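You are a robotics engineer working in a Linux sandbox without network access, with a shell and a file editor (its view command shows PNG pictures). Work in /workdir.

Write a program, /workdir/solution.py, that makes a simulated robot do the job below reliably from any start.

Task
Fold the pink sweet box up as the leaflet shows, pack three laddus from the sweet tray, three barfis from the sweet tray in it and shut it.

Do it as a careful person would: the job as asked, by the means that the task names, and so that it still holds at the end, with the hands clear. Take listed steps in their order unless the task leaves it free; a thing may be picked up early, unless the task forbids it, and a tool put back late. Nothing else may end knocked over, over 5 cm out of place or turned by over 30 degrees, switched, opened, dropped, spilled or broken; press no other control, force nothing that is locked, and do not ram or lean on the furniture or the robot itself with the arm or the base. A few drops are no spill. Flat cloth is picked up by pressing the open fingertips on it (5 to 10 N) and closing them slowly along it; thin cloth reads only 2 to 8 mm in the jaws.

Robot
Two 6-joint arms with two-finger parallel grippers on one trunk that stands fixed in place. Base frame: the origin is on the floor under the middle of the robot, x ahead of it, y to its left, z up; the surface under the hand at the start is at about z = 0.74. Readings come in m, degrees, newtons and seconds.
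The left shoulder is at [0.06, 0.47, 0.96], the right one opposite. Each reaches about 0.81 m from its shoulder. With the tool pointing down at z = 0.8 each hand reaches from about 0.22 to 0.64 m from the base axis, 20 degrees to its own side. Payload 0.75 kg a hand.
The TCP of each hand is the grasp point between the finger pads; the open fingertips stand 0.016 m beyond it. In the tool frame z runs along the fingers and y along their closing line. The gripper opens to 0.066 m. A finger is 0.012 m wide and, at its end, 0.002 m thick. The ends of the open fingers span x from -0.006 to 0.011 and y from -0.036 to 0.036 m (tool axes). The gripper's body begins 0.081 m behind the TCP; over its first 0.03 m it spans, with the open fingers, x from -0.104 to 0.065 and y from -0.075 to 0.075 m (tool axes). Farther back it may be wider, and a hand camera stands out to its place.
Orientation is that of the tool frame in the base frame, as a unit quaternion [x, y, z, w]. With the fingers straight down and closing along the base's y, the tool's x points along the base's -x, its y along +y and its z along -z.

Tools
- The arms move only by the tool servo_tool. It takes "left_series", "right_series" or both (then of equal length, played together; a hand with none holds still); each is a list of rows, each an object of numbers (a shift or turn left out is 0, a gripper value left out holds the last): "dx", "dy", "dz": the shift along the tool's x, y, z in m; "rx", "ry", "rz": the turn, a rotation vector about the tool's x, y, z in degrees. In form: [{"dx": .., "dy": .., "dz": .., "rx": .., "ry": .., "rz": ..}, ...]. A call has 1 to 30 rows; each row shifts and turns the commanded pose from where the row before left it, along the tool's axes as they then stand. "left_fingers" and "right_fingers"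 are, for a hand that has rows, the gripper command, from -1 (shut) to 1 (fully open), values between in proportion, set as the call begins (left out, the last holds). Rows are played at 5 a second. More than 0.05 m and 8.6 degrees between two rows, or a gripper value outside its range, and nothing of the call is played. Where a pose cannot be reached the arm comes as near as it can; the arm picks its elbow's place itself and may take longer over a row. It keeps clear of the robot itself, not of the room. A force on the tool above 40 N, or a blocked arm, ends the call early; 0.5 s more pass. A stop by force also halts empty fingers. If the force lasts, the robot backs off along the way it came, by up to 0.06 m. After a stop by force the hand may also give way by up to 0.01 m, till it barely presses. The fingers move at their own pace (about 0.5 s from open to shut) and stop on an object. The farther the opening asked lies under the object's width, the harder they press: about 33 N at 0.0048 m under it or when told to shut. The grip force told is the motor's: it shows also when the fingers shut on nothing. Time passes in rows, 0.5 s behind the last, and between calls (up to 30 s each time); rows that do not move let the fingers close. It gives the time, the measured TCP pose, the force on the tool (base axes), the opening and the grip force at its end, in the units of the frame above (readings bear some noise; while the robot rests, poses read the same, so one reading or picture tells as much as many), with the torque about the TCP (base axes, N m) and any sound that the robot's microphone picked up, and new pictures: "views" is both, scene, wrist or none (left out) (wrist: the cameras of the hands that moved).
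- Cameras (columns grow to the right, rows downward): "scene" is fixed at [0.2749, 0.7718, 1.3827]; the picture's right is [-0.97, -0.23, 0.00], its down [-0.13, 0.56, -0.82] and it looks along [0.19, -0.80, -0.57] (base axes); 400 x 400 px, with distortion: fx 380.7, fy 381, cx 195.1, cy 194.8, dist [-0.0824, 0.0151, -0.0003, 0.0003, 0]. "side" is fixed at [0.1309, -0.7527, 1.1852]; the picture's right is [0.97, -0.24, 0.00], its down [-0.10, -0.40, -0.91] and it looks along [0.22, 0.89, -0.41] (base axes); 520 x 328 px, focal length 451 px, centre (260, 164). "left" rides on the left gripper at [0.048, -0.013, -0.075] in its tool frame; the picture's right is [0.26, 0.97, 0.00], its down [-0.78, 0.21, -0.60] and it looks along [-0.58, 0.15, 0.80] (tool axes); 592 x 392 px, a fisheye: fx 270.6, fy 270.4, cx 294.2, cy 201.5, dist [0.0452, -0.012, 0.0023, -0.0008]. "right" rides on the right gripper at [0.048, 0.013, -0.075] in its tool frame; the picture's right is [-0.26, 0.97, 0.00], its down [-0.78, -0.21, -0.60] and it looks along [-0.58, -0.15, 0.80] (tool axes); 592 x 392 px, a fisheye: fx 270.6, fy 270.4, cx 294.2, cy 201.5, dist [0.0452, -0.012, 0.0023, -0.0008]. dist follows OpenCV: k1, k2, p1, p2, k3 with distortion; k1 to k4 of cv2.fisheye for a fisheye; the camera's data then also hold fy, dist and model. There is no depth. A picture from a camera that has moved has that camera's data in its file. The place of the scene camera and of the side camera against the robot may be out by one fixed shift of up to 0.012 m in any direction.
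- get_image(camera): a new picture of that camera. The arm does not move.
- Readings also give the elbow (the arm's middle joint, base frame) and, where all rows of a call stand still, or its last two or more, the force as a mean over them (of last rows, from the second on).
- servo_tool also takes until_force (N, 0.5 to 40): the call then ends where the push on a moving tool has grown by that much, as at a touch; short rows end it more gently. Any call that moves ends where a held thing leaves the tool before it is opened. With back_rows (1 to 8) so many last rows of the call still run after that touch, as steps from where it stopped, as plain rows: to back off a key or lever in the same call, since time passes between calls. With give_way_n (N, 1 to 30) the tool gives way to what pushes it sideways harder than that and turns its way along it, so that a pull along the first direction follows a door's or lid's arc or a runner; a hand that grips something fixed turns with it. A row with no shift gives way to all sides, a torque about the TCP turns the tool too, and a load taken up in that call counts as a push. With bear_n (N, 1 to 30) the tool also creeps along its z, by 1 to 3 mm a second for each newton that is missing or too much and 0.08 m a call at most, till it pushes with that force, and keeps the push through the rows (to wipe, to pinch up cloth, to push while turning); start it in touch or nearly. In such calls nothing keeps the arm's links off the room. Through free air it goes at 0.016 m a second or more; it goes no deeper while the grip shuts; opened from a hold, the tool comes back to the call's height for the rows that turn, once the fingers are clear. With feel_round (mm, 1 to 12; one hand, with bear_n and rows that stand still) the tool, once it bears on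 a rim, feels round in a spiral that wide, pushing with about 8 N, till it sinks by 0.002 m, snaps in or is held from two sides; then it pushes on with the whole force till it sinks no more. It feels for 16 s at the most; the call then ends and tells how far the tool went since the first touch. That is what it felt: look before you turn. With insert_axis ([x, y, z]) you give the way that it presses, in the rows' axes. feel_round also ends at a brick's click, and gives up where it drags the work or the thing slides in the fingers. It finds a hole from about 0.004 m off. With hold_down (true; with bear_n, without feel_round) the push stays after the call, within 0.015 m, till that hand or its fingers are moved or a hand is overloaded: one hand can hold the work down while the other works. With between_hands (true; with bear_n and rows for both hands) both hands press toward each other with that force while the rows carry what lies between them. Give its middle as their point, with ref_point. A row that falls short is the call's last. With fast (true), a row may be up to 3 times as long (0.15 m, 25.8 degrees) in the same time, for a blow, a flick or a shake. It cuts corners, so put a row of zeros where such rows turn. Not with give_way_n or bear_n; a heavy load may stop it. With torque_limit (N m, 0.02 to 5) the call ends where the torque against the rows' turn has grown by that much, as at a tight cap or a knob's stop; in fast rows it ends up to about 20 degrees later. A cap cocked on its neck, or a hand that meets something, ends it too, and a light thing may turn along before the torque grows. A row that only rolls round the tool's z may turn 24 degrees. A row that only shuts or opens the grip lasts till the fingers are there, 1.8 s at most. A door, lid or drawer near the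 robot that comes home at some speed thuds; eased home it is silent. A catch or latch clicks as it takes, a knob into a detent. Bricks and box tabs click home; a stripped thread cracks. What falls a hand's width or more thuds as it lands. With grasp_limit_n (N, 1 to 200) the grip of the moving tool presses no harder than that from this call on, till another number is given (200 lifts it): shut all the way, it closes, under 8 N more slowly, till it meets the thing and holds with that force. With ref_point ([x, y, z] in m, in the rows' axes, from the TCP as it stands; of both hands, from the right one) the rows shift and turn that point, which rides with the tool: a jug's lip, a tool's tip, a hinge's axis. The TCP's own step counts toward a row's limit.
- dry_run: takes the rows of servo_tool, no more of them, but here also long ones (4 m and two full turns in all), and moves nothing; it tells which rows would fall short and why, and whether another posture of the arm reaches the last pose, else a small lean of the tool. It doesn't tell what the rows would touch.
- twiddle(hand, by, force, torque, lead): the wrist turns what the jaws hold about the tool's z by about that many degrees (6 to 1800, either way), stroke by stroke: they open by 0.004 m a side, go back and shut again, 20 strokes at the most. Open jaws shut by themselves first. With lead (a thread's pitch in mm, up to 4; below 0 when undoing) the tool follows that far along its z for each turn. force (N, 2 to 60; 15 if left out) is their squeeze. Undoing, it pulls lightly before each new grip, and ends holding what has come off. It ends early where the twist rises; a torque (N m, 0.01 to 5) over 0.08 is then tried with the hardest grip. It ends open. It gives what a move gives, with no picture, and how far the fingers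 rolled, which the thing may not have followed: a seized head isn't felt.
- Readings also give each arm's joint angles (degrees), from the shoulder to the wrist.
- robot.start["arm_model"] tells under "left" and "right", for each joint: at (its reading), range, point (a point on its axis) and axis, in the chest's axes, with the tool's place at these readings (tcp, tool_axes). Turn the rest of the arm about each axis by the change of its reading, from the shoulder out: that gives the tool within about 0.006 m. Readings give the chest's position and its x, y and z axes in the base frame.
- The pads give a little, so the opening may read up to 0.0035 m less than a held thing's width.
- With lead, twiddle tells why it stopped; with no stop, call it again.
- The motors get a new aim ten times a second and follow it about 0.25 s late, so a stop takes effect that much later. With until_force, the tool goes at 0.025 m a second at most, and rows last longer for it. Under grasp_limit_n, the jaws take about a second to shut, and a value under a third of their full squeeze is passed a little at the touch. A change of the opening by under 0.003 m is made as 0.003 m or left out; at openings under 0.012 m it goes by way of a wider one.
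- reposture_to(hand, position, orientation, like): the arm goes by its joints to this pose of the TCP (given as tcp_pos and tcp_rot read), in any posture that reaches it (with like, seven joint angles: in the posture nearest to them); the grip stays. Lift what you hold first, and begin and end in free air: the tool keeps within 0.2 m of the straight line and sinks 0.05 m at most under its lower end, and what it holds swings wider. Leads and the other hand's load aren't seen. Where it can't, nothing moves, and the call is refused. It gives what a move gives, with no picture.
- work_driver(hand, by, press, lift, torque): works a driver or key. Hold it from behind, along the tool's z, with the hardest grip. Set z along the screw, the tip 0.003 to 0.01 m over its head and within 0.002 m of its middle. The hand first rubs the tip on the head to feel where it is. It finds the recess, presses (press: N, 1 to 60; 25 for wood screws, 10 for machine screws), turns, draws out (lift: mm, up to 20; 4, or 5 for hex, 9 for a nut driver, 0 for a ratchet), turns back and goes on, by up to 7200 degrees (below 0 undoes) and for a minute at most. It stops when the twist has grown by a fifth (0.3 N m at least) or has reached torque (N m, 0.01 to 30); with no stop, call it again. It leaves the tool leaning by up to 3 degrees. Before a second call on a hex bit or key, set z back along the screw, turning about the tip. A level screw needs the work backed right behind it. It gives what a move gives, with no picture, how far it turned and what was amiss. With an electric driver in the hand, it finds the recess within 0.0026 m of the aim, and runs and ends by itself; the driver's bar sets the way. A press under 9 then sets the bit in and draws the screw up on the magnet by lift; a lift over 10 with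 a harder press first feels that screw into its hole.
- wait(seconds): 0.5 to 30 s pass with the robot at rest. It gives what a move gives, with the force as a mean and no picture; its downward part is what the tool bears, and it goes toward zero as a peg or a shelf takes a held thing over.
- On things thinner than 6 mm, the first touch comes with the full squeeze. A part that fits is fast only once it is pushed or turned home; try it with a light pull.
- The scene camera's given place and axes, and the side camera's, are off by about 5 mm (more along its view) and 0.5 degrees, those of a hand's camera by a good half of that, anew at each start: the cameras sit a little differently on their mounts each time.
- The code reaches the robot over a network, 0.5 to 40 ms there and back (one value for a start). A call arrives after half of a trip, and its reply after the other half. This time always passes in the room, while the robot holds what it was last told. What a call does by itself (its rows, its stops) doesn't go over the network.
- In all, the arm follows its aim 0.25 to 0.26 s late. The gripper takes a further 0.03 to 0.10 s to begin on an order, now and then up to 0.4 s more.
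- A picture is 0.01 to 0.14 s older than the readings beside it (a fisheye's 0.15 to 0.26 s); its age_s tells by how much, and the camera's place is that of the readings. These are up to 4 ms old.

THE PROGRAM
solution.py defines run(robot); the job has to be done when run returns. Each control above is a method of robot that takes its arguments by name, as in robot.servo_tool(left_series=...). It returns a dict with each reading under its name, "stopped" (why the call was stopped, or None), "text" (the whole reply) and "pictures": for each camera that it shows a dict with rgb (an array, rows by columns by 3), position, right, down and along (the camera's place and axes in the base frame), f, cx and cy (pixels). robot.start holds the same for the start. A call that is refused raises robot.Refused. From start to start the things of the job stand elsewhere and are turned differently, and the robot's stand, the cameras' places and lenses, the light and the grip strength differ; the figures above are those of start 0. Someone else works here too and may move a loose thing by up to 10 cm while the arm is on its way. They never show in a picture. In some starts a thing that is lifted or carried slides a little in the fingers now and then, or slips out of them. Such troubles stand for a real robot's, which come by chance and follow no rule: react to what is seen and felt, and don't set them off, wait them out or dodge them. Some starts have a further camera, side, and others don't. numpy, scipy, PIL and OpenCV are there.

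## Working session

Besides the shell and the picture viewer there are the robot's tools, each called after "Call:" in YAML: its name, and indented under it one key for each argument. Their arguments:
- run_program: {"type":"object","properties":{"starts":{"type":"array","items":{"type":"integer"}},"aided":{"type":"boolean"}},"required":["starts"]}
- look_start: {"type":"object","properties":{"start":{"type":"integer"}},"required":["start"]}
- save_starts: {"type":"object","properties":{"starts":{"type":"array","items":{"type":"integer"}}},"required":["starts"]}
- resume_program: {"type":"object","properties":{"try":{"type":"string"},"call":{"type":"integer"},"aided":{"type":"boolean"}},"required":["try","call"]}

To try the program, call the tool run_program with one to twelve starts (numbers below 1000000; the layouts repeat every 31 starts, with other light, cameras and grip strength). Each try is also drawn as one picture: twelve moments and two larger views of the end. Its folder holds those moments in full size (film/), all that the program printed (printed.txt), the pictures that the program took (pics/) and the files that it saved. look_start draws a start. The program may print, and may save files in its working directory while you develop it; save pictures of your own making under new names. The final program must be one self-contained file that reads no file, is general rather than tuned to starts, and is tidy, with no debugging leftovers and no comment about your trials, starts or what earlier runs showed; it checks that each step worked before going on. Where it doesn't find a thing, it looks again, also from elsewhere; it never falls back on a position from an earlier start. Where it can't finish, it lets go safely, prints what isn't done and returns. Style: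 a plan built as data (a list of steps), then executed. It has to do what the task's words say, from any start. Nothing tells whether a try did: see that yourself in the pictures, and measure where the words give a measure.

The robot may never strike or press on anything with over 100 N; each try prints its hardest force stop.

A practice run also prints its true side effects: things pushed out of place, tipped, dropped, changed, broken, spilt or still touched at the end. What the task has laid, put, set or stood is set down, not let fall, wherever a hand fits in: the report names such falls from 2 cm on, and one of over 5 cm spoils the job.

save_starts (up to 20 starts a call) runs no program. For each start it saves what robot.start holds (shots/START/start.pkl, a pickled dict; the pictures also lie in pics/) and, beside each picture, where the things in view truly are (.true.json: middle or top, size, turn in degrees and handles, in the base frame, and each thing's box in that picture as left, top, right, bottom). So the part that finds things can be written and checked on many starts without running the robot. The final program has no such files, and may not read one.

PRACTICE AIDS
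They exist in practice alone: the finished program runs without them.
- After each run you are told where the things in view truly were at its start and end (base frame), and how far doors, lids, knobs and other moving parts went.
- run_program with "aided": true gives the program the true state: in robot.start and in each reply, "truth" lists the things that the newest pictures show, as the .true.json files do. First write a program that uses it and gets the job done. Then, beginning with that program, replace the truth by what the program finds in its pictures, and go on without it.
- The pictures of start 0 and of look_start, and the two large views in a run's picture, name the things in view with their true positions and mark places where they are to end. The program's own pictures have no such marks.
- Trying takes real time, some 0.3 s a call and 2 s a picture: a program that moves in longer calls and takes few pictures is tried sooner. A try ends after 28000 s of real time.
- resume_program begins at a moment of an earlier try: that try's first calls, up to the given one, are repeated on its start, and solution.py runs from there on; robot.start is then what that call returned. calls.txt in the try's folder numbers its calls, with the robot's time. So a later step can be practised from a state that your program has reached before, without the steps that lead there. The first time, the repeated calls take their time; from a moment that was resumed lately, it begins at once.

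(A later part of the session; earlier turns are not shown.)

```bash
cd /workdir; ls; wc -l *.py
```

```text
__pycache__
body.py
cal1.py
cal2.py
cam.py
core.py
d1.py
d2.py
d3.py
dry.py
ex.py
fin1.py
fin2.py
flex.py
gen1.py
id1.py
id2.py
jl.py
kin.py
kp1.py
kp2.py
last
lay.py
lg
log.txt
mont.py
o1.py
old
ops.py
pics
pl2.py
plat.py
plot.py
raw.pkl
runs
shots
solution.py
start0
state.pkl
tr.py
v
vis.py
zoom.py
    4 body.py
   77 cal1.py
   48 cal2.py
   30 cam.py
  126 core.py
    8 d1.py
    4 d2.py
   20 d3.py
   86 dry.py
   34 ex.py
   19 fin1.py
   19 fin2.py
   15 flex.py
   18 gen1.py
   18 id1.py
   20 id2.py
   13 jl.py
   48 kin.py
   18 kp1.py
   18 kp2.py
   21 lay.py
   13 mont.py
   14 o1.py
  195 ops.py
   14 pl2.py
   16 plat.py
   12 plot.py
    6 solution.py
    8 tr.py
   92 vis.py
    8 zoom.py
 1042 total
```

```bash
cd /workdir; cat core.py
```

```text
from kin import *
import pickle,time
np.set_printoptions(suppress=True,precision=1,linewidth=220)
LOG=open('log.txt','w')
RAW=open('raw.pkl','wb'); STATE=open('state.pkl','wb')
def log(*a): print(*a,file=LOG,flush=True)
UP=np.array([0,0,1.]); EX=np.array([1.,0,0]); EY=np.array([0,1.,0])
BAND=np.radians([.05,.72,.40,.18,.2,.18])
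STIFF=np.array([68,350,380,60,90,10.])
def sag(h,q):
    T,J,pt=fk(h,q,True); ax=J[3:].T
    ms=[(0.8,1,(pt[1]+pt[2])/2),(0.35,2,(pt[2]+pt[3])/2),(0.4,3,(pt[3]+pt[4])/2),(0.1,4,(pt[4]+pt[5])/2),(0.7,5,put(T,[-0.01,0,-0.11]))]
    G=np.array([sum(m*np.cross(c-pt[j],[0,0,-9.81])@ax[j] for m,k,c in ms if k>=j) for j in range(6)])
    return G*np.radians([0,.17,.08,.65,.8,0])
NAMES={'left side':'sideL','right side':'sideR','front wall':'front','wall top':'top','inner wall':'inner','back wall':'back','lid':'lid','lid flap':'tuck','left front ear':'fearL','right front ear':'fearR','left back ear':'bearL','right back ear':'bearR','left lid wing':'wingL','right lid wing':'wingR'}
def unit(v): return np.asarray(v,float)/np.linalg.norm(v)
def tool(z,x):
    z=unit(z); x=unit(x-z*(x@z)); return np.c_[x,np.cross(z,x),z]
def tip(side=0,opening=0.066): return np.array([.0035,side*opening/2,.014])
def at(R,p,point): return frame(R,np.asarray(p)-R@point)
def line(A,B,step=0.02,ang=6,point=np.zeros(3)):
    a,b=put(A,point),put(B,point); w=gap(A,B)[3:]
    n=max(1,int(np.ceil(max(np.linalg.norm(b-a)/step,np.degrees(np.linalg.norm(w))/ang))))
    return [at(rotv(w*i/n)@A[:3,:3],a+(b-a)*i/n,point) for i in range(1,n+1)]
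class Stop(Exception): pass
class Hand:
    def __init__(s,rig,h):
        s.rig=rig; s.h=h; s.off=np.zeros(6); s.point=tip(); s.w=.066; s.give=np.zeros(6); s.push=np.zeros(3); s.reset(.8); s.cmd[:3,:3]=DOWN
    def reset(s,k=.15):
        q=s.q()-s.off; s.cmd=fk(s.h,q-k*sag(s.h,q)); s.aim=None; s.lead=np.zeros(6); s.bias=np.zeros(6)
    def q(s): return ik(s.h,tcp(s.rig.r,s.h))[0]+s.off
    def pose(s): return fk(s.h,s.q())
    def goal(s): return s.pose() if s.aim is None else fk(s.h,s.aim)
    def error(s): return put(s.goal(),s.point)-put(s.pose(),s.point)
    def rows(s,path,comp=True,push=None):
        q=s.q() if s.aim is None else s.aim; out=[s.cmd]
        f0=s.push; f1=s.push if push is None else np.asarray(push,float); s.push=f1 if f1.ndim==1 else f1[-1]
        for i,T in enumerate(path):
            qn,m=ik(s.h,T,q)
            if m<0: log('  !! unreachable',m,np.degrees(qn))
            F=f0+(f1-f0)*(i+1)/len(path) if f1.ndim==1 else f1[i]; J=fk(s.h,qn,True)[1]
            give=J.T@np.r_[F,np.cross(T[:3,:3]@s.point,F)]/STIFF
            if comp: s.lead=np.clip(s.lead+(qn-q)*8+(give-s.give)*3,-BAND,BAND)
            q=qn; s.give=give; G=fk(s.h,q-s.off+s.lead+s.bias-sag(s.h,q)+give)
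            out+=line(out[-1],G,0.045,8.2)
        s.aim=q; s.cmd=out[-1]
        return rows_of(out)
class Rig:
    def __init__(s,robot):
        s.robot=robot; s.r=robot.start; s.L=Hand(s,'left'); s.R=Hand(s,'right'); s.n=0; s.ang={}; s.B=None
    def save(s):
        st=dict(n=s.n,B=s.B,ang=dict(s.ang),key=np.r_[s.r['left_tcp_pos'],s.r['right_tcp_pos']],clock=s.r['clock'])
        for H in(s.L,s.R): st[H.h]={k:v for k,v in vars(H).items() if k!='rig'}
        pickle.dump(st,STATE); STATE.flush()
    def resume(s,name,n):
        f=open(f'/workdir/runs/{name}/state.pkl','rb')
        while True:
            st=pickle.load(f)
            if st['n']==n: break
        log('resumed',n,st['clock'],s.r['clock'],(np.r_[s.r['left_tcp_pos'],s.r['right_tcp_pos']]-st['key'])*1e3)
        s.n=st['n']; s.Bt=s.B=st['B']; s.ang=st['ang']
        for H in(s.L,s.R): vars(H).update(st[H.h])
        return s
    def play(s,H,path,f=None,tag='',comp=True,push=None,**k):
        return s.both({H:(path,f,push)},tag,comp,**k)
    def both(s,moves,tag='',comp=True,free=0,**k):
        rows={H:H.rows(path,comp,push) for H,(path,f,push) in moves.items()}; n=max(map(len,rows.values()))
        for H,(path,f,push) in moves.items():
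            rows[H]+=[{'dx':0.}]*(n-len(rows[H]))
            if f is not None: k[H.h+'_fingers']=float(np.clip(f/0.033-1,-1,1)); H.w=f
        views=k.pop('views',None)
        for i in range(0,n,30):
            if views and i+30>=n: k['views']=views
            s.r=s.robot.servo_tool(**{H.h+'_series':rows[H][i:i+30] for H in moves},**k); s.n+=1
        r=s.r; out=[]
        for H in moves:
            e=gap(H.goal(),H.pose())
            pickle.dump((H.h,tag,H.cmd,{a:b for a,b in r.items() if a not in('pictures','text')}),RAW); RAW.flush()
            if r['stopped'] or any('out of reach' in a for a in r):
                H.reset()
            elif free: H.bias=np.clip(H.bias+free*(H.aim-H.q()),-.03,.03)
            out+=[H.h[0],tag,'e%.1f,%.1f,%.1f|%.1f'%(*e[:3]*1e3,np.degrees(np.linalg.norm(e[3:]))),'F%.0f,%.0f,%.0f'%tuple(r[H.h+'_wrist_force']),'o%.1f'%(r[H.h+'_opening']*1e3),r[H.h+'_grip_force']]
        extra={a[:12]:str(b)[:70] for a,b in r.items() if not a.startswith(('left_','right_','chest','stopped ')) and a not in('text','truth','pictures','clock') and b and 'allow' not in a and 'so far' not in a}
        log(s.n,*out,s.truth(r),extra or ''); s.save()
        if r['stopped'] and 'held thing' in r['stopped']:
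            return s.both({H:(line(H.goal(),path[-1],.006),None,None) for H,(path,f,push) in moves.items()},tag+' on',**k)
        if r['stopped'] and 'until_force' not in k: raise Stop(r['stopped'])
        return r
    def expect(s,B=None,**ang):
        for k,v in ang.items():
            if v>15 and s.ang[k]<v*.3: raise Stop(k+' did not follow')
    def go(s,H,T,step=0.02,ang=6,point=np.zeros(3),**k): return s.play(H,line(H.goal(),T,step,ang,point),**k)
    def swing(s,H,T,**k):
        q0=H.q() if H.aim is None else H.aim
        return s.play(H,joint_path(H.h,q0,ik(H.h,T)[0])[1:],free=.5,**k)
    def firm(s,H,n=2,tol=.001,mask=np.ones(3),top=15,**k):
        """raises the push till the tool is at its goal"""
        for i in range(n):
            e=H.error()*mask
            if np.linalg.norm(e)<tol: break
            T,J,_=fk(H.h,H.aim,True); J=J[:3]+np.cross(J[3:].T,T[:3,:3]@H.point).T
            F=H.push+.8*np.linalg.solve(J/STIFF@J.T,e); F*=min(1,top/np.linalg.norm(F))
            s.play(H,[H.goal()]*2,push=F,tag='firm %.0f,%.0f,%.0f'%tuple(F),**k)
    def truth(s,r):
        if 'truth' not in r: return ''
        b=[e for e in r['truth'] if e['name']=='pink sweet box']; out=''
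        if b:
            e=b[0]; s.Bt=box_frame(e['centre'][0],e['centre'][1],np.radians(e['yaw'])); out='%d,%d,%d,%d%s '%(*np.round(np.array(e['centre'])*1e3),e['yaw'],',tilt%s'%e['tilt'] if e['tilt'] else '')
        new={NAMES[e['name'][15:]]:e['now'] for e in r['truth'] if 'now' in e}
        out+=' '.join('%s=%.0f'%(k,v) for k,v in new.items() if abs(v-s.ang.get(k,0))>0.7); s.ang.update(new)
        return out
    def wait(s,t,tag='wait'):
        s.r=s.robot.wait(seconds=t); s.n+=1; log(s.n,tag,t,s.truth(s.r)); s.save()
    def all(s): return '| '+' '.join('%s=%.0f'%(k,v) for k,v in s.ang.items() if abs(v)>1)
    def look(s,camera='scene',B=None):
        r=s.robot.get_image(camera=camera); s.n+=1
        log(s.n,'   look',camera,s.truth(r),s.all()); s.B=s.Bt; s.save()
        return r
def rig0(robot):
    g=Rig(robot); g.L.off=np.radians([-1.82,.68,-.6,4.53,.38,.38]); g.R.off=np.radians([.53,.34,-.03,-2.1,-.26,2.66])
    g.B=box_frame(.381,.105,np.radians(-58)); return g
def lean(o,tilt): return -unit(o)*np.sin(np.radians(tilt))-UP*np.cos(np.radians(tilt))

def radial(h,p,tilt,spin=0):
    o=unit((SHOULDER[h]-p)*[1,1,0]); z=lean(o,tilt)
    return tool(z,o)@rz(np.radians(spin))
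```

```bash
cd /workdir; cat ops.py; cat body.py; cat solution.py
```

```text
from core import *
import core
mm=1e-3; rad=np.radians
def BP(g,x,y,z): return put(g.B,[x*mm,y*mm,z*mm-CARD/2])
def axes(g,spin,lx=0,ly=0):
    """hand whose x runs at `spin` degrees from the box's X, leaning lx, ly degrees toward box +X, +Y"""
    R=g.B[:3,:3]
    return tool(R@[-np.tan(rad(lx)),-np.tan(rad(ly)),-1],R@[np.cos(rad(spin)),np.sin(rad(spin)),0])
def corner(Rl,sd,w): return tip(sd,w)+[np.clip(-Rl[2,0]*30,-1,1)*.004,0,0]
def floor(p): return np.r_[p[:2],max(p[2],TABLE)]
def up(T,h): return frame(None,UP*h)@T
def pin(g,H,xy,hand,F=18,z=2.8,high=70):
    Rl=axes(g,*hand); tp=H.point=corner(Rl,0,0)
    g.swing(H,at(Rl,BP(g,*xy,high+z),tp),f=0,tag='pin over')
    g.go(H,at(Rl,BP(g,*xy,z+.5),tp),tag='pin near',step=0.01)
    g.play(H,[H.goal()]*3,push=-UP*F,tag='pin press')
def rise(g,H,h=.08,**k):
    if np.linalg.norm(H.push)>8: g.play(H,[H.goal()]*2,push=UP*0,tag='ease')
    g.go(H,up(H.goal(),h),push=UP*0,tag='rise',**k)
PARK={'left':(.33,.33,.93),'right':(.33,-.22,.93)}
def park(g,H,**k): g.swing(H,frame(DOWN,PARK[H.h]),tag='park',**k)
def hinge(g,name,ang={}):
    p=PANELS[name]; F=g.B@panel_frames(ang)[p['parent']]
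    return put(F,p['pivot']),F[:3,:3]@p['axis']
def trace(H,Rl,tp,pts,step=.004):
    out=[H.goal()]
    for p in pts: out+=line(out[-1],at(Rl,p,tp),step,6,tp)
    return out[1:]
def dense(H,Ts,step=.01):
    out=[H.goal()]
    for T in Ts: out+=line(out[-1],T,step,6,H.point)
    return out[1:]
def meet_edge(g,H,xy,o,Rl,w,N,high=60):
    sd=np.sign(Rl[:,1]@o); tp=H.point=corner(Rl,sd,w); e=BP(g,*xy,0)
    g.swing(H,at(Rl,e+o*.007+UP*high*mm,tp),tag='over',f=w)
    g.go(H,at(Rl,e+o*.007+UP*.012,tp),tag='down',free=.5)
    g.play(H,[at(Rl,e+o*.006+UP*z,tp) for z in(.006,.003,.0005,0,0)]+[at(Rl,e+o*.001*d,tp) for d in(4.5,3,1.5,0,0,0)],push=[UP*0]*3+[-UP*3,-UP*7]+[-o*(N+2)*k-UP*6 for k in np.linspace(1/6,1,6)],tag='meet')
    return tp
def lift(g,H,name,xy,o,hand,w=.04,N=11,T=2,top=41,da=3,roll=.6,split=1):
    Rl=axes(g,*hand); o=g.B[:3,:3]@np.r_[o,0]; tp=meet_edge(g,H,xy,o,Rl,w,N)
    c,ax=hinge(g,name); e=put(H.pose(),tp)-c; core.log('edge at',put(inv(g.B),c+e)*1e3)
    for A in np.array_split(np.r_[0,2,np.arange(4.5,top+.1,da)],split):
        Q=[rotv(ax*rad(a)) for a in A]
        g.play(H,[at(rotv(ax*rad(a*roll))@Rl,c+q@e,tp) for q,a in zip(Q,A)],push=[q@(-o*N+UP*T*min(1,a/10)) for q,a in zip(Q,A)],tag='arc%d'%A[-1])
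    g.expect(**{name:top})
    g.play(H,dense(H,[at(Rl,put(H.goal(),tp)+o*.012,tp)]),push=UP*0,tag='off')
def overbend(g,H,name,xy,o,rest,top,r=.045,deep=.010,hold=12,hand=None):
    Rl=H.goal()[:3,:3]; tp=H.point; o=g.B[:3,:3]@np.r_[o,0]
    c,ax=hinge(g,name); e=BP(g,*xy,1.4); c=c+ax*((e-c)@ax)
    pt=lambda a,r,t=.0014:c+rotv(ax*rad(a))@(o*r-UP*t)
    g.play(H,trace(H,Rl,tp,[floor(pt(rest,r)+o*.008-UP*deep)],.005),push=UP*0,tag='behind')
    A=np.arange(rest,90,6); B=np.linspace(90,top,9)
    g.play(H,trace(H,Rl,tp,[floor(pt(rest,r)-UP*deep)]),tag='meet')
    g.play(H,[at(Rl,floor(pt(a,r)-UP*deep),tp) for a in A],push=[rotv(ax*rad(a))@(-o*4*np.cos(rad(a))+UP*3) for a in A],tag='up')
    if hand: Rl=axes(g,*hand)
    g.play(H,dense(H,[at(Rl,pt(a,r-deep),tp) for a in B]),push=rotv(ax*rad(top))@(UP*4),tag='over')
    if hold: g.wait(hold)
    g.play(H,trace(H,Rl,tp,[pt(a,r-deep+.003) for a in np.arange(top-10,64,-12)],.01),push=UP*0,tag='back')
    g.expect(**{name:.62*(top-6)})
    rise(g,H,.05)
def finger_points(w,sides=(-1,1),top=.075):
    h=np.arange(0,top,.002); P=[]
    for sd in sides:
        for y in(w/2+0*h,w/2+.003+h*.39):
            for k in(0,.5,1): P.append(np.c_[(-.0015-.40*h)*(1-k)+k*(.0085+.28*h),sd*y,.014-h])
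    return np.concatenate(P)
def touch(g,name,ang,xy,Rl,tp,P,face=-1,off=0):
    """pose with the tip over the point xy (mm, blank) of the panel, moved along the normal till the fingers touch that face"""
    F=g.B@panel_frames(ang)[name]; T=at(Rl,put(F,[xy[0]*mm,xy[1]*mm,0]),tp)
    Q=put(inv(F)@T,P); a=PANELS[name]['poly'][:,:2]; t=np.roll(a,-1,0)-a; n=np.c_[t[:,1],-t[:,0]]
    ins=((Q[:,:2]@n.T-(a*n).sum(1))<0).all(1)
    d=CARD/2-(Q[ins,2]*face).min() if ins.any() else CARD/2
    return frame(None,F[:3,2]*face*(d+off))@T
def ear(g,H,name,spin,lean0,lean1,follow=80,top=148,r=38,z=8,hold=8,w=.045):
    sx=-1 if name[-1]=='L' else 1; sy=-1 if name[0]=='f' else 1; turn=sx*sy
    sd=np.sign(axes(g,spin)[:,1]@g.B[:3,0]*sx); tp=H.point=tip(sd,w)
    side='side'+name[-1]; s0=g.ang[side]; P=finger_points(w,(sd,))
    def pose(a,off=0):
        k=np.interp(a,[40,110],[0,1]); Rl=axes(g,spin+turn*min(a,follow),*(np.array(lean0)*(1-k)+np.array(lean1)*k))
        s=np.interp(a,[0,50,90,150],[s0,min(s0,84),min(s0,82),74])
        return touch(g,name,{side:s,name:a},(sx*(91.5+z+np.interp(a,[40,90],[0,8])),sy*(65.7+r)),Rl,tp,P,off=off)
    g.swing(H,up(pose(0,.012),.06),tag='ear over',f=w)
    g.play(H,dense(H,[pose(0,.008)]),tag='ear down')
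    for A in((0,15,30),(45,60,75,90),np.linspace(105,top,4)):
        g.play(H,dense(H,[pose(a) for a in A]),tag=name); g.expect(**{name:A[-1]})
    if hold: g.wait(hold)
    g.play(H,dense(H,[pose(a,.003) for a in np.arange(top-15,69,-15)],.012),tag='back'); g.expect(**{name:85})
    rise(g,H,.055)
def carry(g,spots,goal,F=12,lag=.35):
    """two fingertips press on the blank and take it to the pose `goal`; spots: {hand:(xy, lean)}"""
    ax=lambda H,p,t:radial(H.h,p,t)
    for H,(xy,t) in spots.items():
        Rl=ax(H,BP(g,*xy,0),t); tp=H.point=corner(Rl,0,0)
        g.swing(H,at(Rl,BP(g,*xy,70),tp),f=0,tag='pin over')
        g.go(H,at(Rl,BP(g,*xy,3.3),tp),tag='pin near',step=0.01)
    g.both({H:([H.goal()]*3,None,-UP*F) for H in spots},'press')
    B0=g.B; Bs=line(B0,goal,.006,1.5); mv={}
    for H,(xy,t) in spots.items():
        P=np.array([put(B@inv(B0),put(H.goal(),H.point)) for B in [B0]+Bs]); d=np.diff(P,axis=0); d/=np.linalg.norm(d,axis=1)[:,None]+1e-4
        mv[H]=([at(B[:3,:3]@B0[:3,:3].T@H.goal()[:3,:3],p,H.point) for B,p in zip(Bs,P[1:])],None,d*F*lag-UP*F)
    g.both(mv,'carry'); g.expect(goal)
    g.both({H:([H.goal()]*3,None,UP*0) for H in spots},'ease')
    g.both({H:(line(H.goal(),up(H.goal(),.07)),None,UP*0) for H in spots},'rise')
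SITE_A=box_frame(.343,.10,rad(-90))
def side(g,s):
    H,O=(g.L,g.R) if s<0 else (g.R,g.L); n='sideL' if s<0 else 'sideR'
    lift(g,H,n,(s*136.5,0),(s,0),(-90,s*9,0)); overbend(g,H,n,(s*136.5,0),(s,0),14,140,hand=(-90,s*25,0))
def walls(g):
    L,R=g.L,g.R
    pin(g,R,(45,0),(-90,28,0)); side(g,-1); rise(g,R); park(g,R)
    pin(g,L,(-52,0),(-90,-26,0)); side(g,1)
    rise(g,L)
def ears(g):
    L,R=g.L,g.R
    pin(g,L,(-39,49),(-83,-22,2)); ear(g,R,'fearR',-90,(15,15),(15,1),follow=84); rise(g,L)
    pin(g,L,(-38,-33),(-40,-22,2)); ear(g,R,'bearR',-90,(23,-4),(28,2),follow=72,r=34); rise(g,L); park(g,L)
    pin(g,R,(40,25),(-150,21,8)); ear(g,L,'fearL',-90,(-14,14),(-14,4),follow=83); rise(g,R)
    pin(g,R,(40,-21),(-140,16,-9)); ear(g,L,'bearL',-90,(-15,-1),(-23,10),follow=66,r=34); rise(g,R)
def seat(g):
    carry(g,{g.L:((-108,92),12),g.R:((112,-40),12)},SITE_A)
def shift(g,H,name,goals,spin=-90,lean=(0,0),y=0,z=22,w=.035):
    sx=-1 if name=='sideL' else 1; tp=H.point=tip(0,0)
    Rl=axes(g,spin,*lean); x0=sx*(91.5+35*np.cos(rad(g.ang[name])))
    g.swing(H,at(Rl,BP(g,x0,y,85),tp),f=w,tag='grip over')
    g.play(H,dense(H,[at(Rl,BP(g,x0,y,z),tp),at(Rl,BP(g,sx*92,y,z),tp)]),tag='grip down')
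    g.play(H,[H.goal()]*3,f=.001,tag='grip')
    K=inv(g.B)@H.goal(); Bs=[g.B]
    for B in goals: Bs+=line(Bs[-1],B,.008,2.5)
    if goals: g.play(H,[B@K for B in Bs[1:]],tag="shift"); g.expect(Bs[-1])
    g.play(H,[H.goal()]*2,f=.025,tag='let go'); rise(g,H,.06)
def chain_pts(g,f,t,i,r):
    F=g.B@panel_frames({'front':f,'top':t,'inner':i})['inner']
    return put(F,[0,-.1208-r*mm,-CARD/2])
SITE_B=box_frame(.336,.123,rad(-20))

def front_up(g,H,spin=-90,ly=0,N=9,w=.06,top=48,roll=0,y=-107):
    X,Y=g.B[:3,0],g.B[:3,1]; o=X; Rl=axes(g,spin,11,ly); tp=meet_edge(g,H,(91.5,y),o,Rl,w,N)
    c,ax=hinge(g,'front'); e=put(H.pose(),tp)-c; core.log('edge at',put(inv(g.B),c+e)*1e3)
    for A in(np.r_[0,2,np.arange(5,24,3)],np.arange(27,top+1,4)):
        Q=[rotv(ax*rad(a)) for a in A]
        g.play(H,[at(rotv(ax*rad(a*roll))@Rl,c+q@e,tp) for q,a in zip(Q,A)],push=[-o*N+q@UP*3*min(1,a/10) for q,a in zip(Q,A)],tag='arc')
        g.expect(front=A[-1])
    g.play(H,dense(H,[frame(None,o*.008)@H.goal()]),push=UP*0,tag='off'); g.expect(front=.5*(top-6))
    rise(g,H,.07)
def chain_yz(f,t,i,r):
    return put(panel_frames({'front':f,'top':t,'inner':i})['inner'],[0,-.1208-r*mm,-CARD/2])[1:]*1e3+[0,1.4]
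def roll(g,H,rest=15,spin=180,w=.054,r=31):
    sd=np.sign(axes(g,spin)[:,1]@g.B[:3,1]); tp=H.point=tip(sd,w); deep=15; Y=g.B[:3,1]
    def pose(f,t,i,back=0):
        a=f+t+i; Rl=axes(g,spin,0,np.interp(a,[15,45,180],[-4,-12,-15]))
        if a<104:
            y,z=chain_yz(f,t,i,44); return at(Rl,BP(g,0,y-back,z),tp+[0,sd*(.003+.39*deep*mm),-deep*mm])
        y,z=chain_yz(f,t,i,np.interp(a,[104,150],[44-deep,r])); n=np.array([-np.sin(rad(a)),-np.cos(rad(a))])
        return at(Rl,BP(g,0,y+1.5*n[0],z+1.5*n[1]),tp+[0,sd*.0015,0])
    g.swing(H,up(pose(rest,0,0,14),.04),f=w,tag='roll over')
    g.play(H,dense(H,[pose(rest,0,0,12)]),tag='roll down')
    st=lambda u:(rest+(92-rest)*u,42*u,14*u)
    g.play(H,dense(H,[pose(*st(u)) for u in np.linspace(0,1,13)],.008),push=Y*3,tag='wall'); g.expect(front=92)
    g.play(H,dense(H,[pose(91,42+28*u,14+8*u) for u in(.33,.67,1)],.008),push=-UP*5+Y*3,tag='top',views='wrist'); g.expect(front=92)
    for a in(190,205,220,235,247):
        t=np.interp(a,[180,225],[70,90]); y,z=chain_yz(90,t,a-90-t,np.interp(a,[180,240],[r,r+2])); ly=np.interp(a,[200,262],[-15,0])
        wd=(y+70.4)/np.cos(rad(ly))*mm; H.point=tip(sd,wd)
        g.play(H,dense(H,[at(axes(g,spin,0,ly),BP(g,0,y,z),H.point)],.006),f=wd,push=-UP*np.interp(a,[190,235],[7,16]),tag='inner%d'%a)
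    H.point=tip(-sd,wd); T=at(axes(g,spin),BP(g,0,-70.4,9),H.point)
    g.play(H,dense(H,[T],.003),push=-UP*18,tag='deep')
    H.point=tip(0,0); T=at(axes(g,spin),BP(g,0,-65.6,9),H.point)
    g.play(H,dense(H,[T,T,T],.003),f=0,push=-UP*2,tag='squeeze')
    g.expect(front=90)
    g.wait(2)
    g.play(H,[H.goal()]*2,f=.025,push=UP*0,tag='let go'); rise(g,H,.06)
def pinch(g,H,name,xy,flip=1,w=.035,tilt=0,high=.06):
    """take the panel at the blank point xy from above"""
    F=g.B@panel_frames(g.ang)[name]; p=put(F,[xy[0]*mm,xy[1]*mm,0]); y=F[:3,2]*flip
    z=unit(-UP+y*(y@UP)); Rl=np.c_[np.cross(y,z),y,z]@ry(rad(tilt)); tp=H.point=tip(0,0)
    g.swing(H,at(Rl,p-z*high,tp),f=w,tag='grip over')
    g.go(H,at(Rl,p,tp),step=.012,tag='grip down')
    g.play(H,[H.goal()]*3,f=0,tag='grip')
    return inv(g.B)@H.goal()
def tip_over(g,H,K,name,top,hold=8,F=6):
    c,ax=hinge(g,name); A=np.arange(0,top+.1,top/10); T=lambda a:frame(rotv(-ax*rad(a)),c-rotv(-ax*rad(a))@c)@g.B@K
    H.point=put(inv(T(0)),c+ax*((T(0)[:3,3]-c)@ax))
    g.play(H,[T(a) for a in A],push=[-UP*F*min(1,a/8) for a in A],tag='tip'); g.expect(**{name:top})
    g.wait(hold)
    g.play(H,[T(a) for a in A[::-1]],push=UP*0,tag='tip back'); g.expect(**{name:top*.5})
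def let_go(g,H,w=.025):
    g.play(H,[H.goal()]*2,f=w,tag='let go'); rise(g,H,.06)
FLAPS={'sideL':((-1,0),136.5,45),'sideR':((1,0),136.5,45),'wingL':((-1,0),125,38.2),'wingR':((1,0),125,38.2),'tuck':((0,1),281,39)}
def flap(g,H,name,along,spin,side_lean,over_lean,top,roll=.6,hold=10):
    o,edge,r=FLAPS[name]; o=np.array(o); t=np.abs(o[::-1]); xy=o*edge+t*along
    lift(g,H,name,xy,o,(spin,*(o*9+t*side_lean)),roll=roll)
    overbend(g,H,name,xy,o,14,top,r=r*mm,hand=(spin,*(o*over_lean+t*side_lean)),hold=hold)
def move(g,H,K,goals,lift=0.):
    Bs=[g.B]
    for B in goals: Bs+=line(Bs[-1],B,.008,2.5)
    g.play(H,[up(B@K,lift) for B in Bs[1:]],tag="shift"); g.expect(Bs[-1]); g.B=Bs[-1]
from ops import *
def f(g):
    L,R=g.L,g.R
    roll(g,g.R,rest=g.ang['front']); rise(g,L); park(g,L); park(g,R); g.look('scene'); g.look('side')
import sys; sys.path.insert(0,'/workdir')
from body import *
def run(robot):
    g=Rig(robot).resume('035_start0',136)
    try: f(g)
    except Stop as e: log('STOP',e)
```

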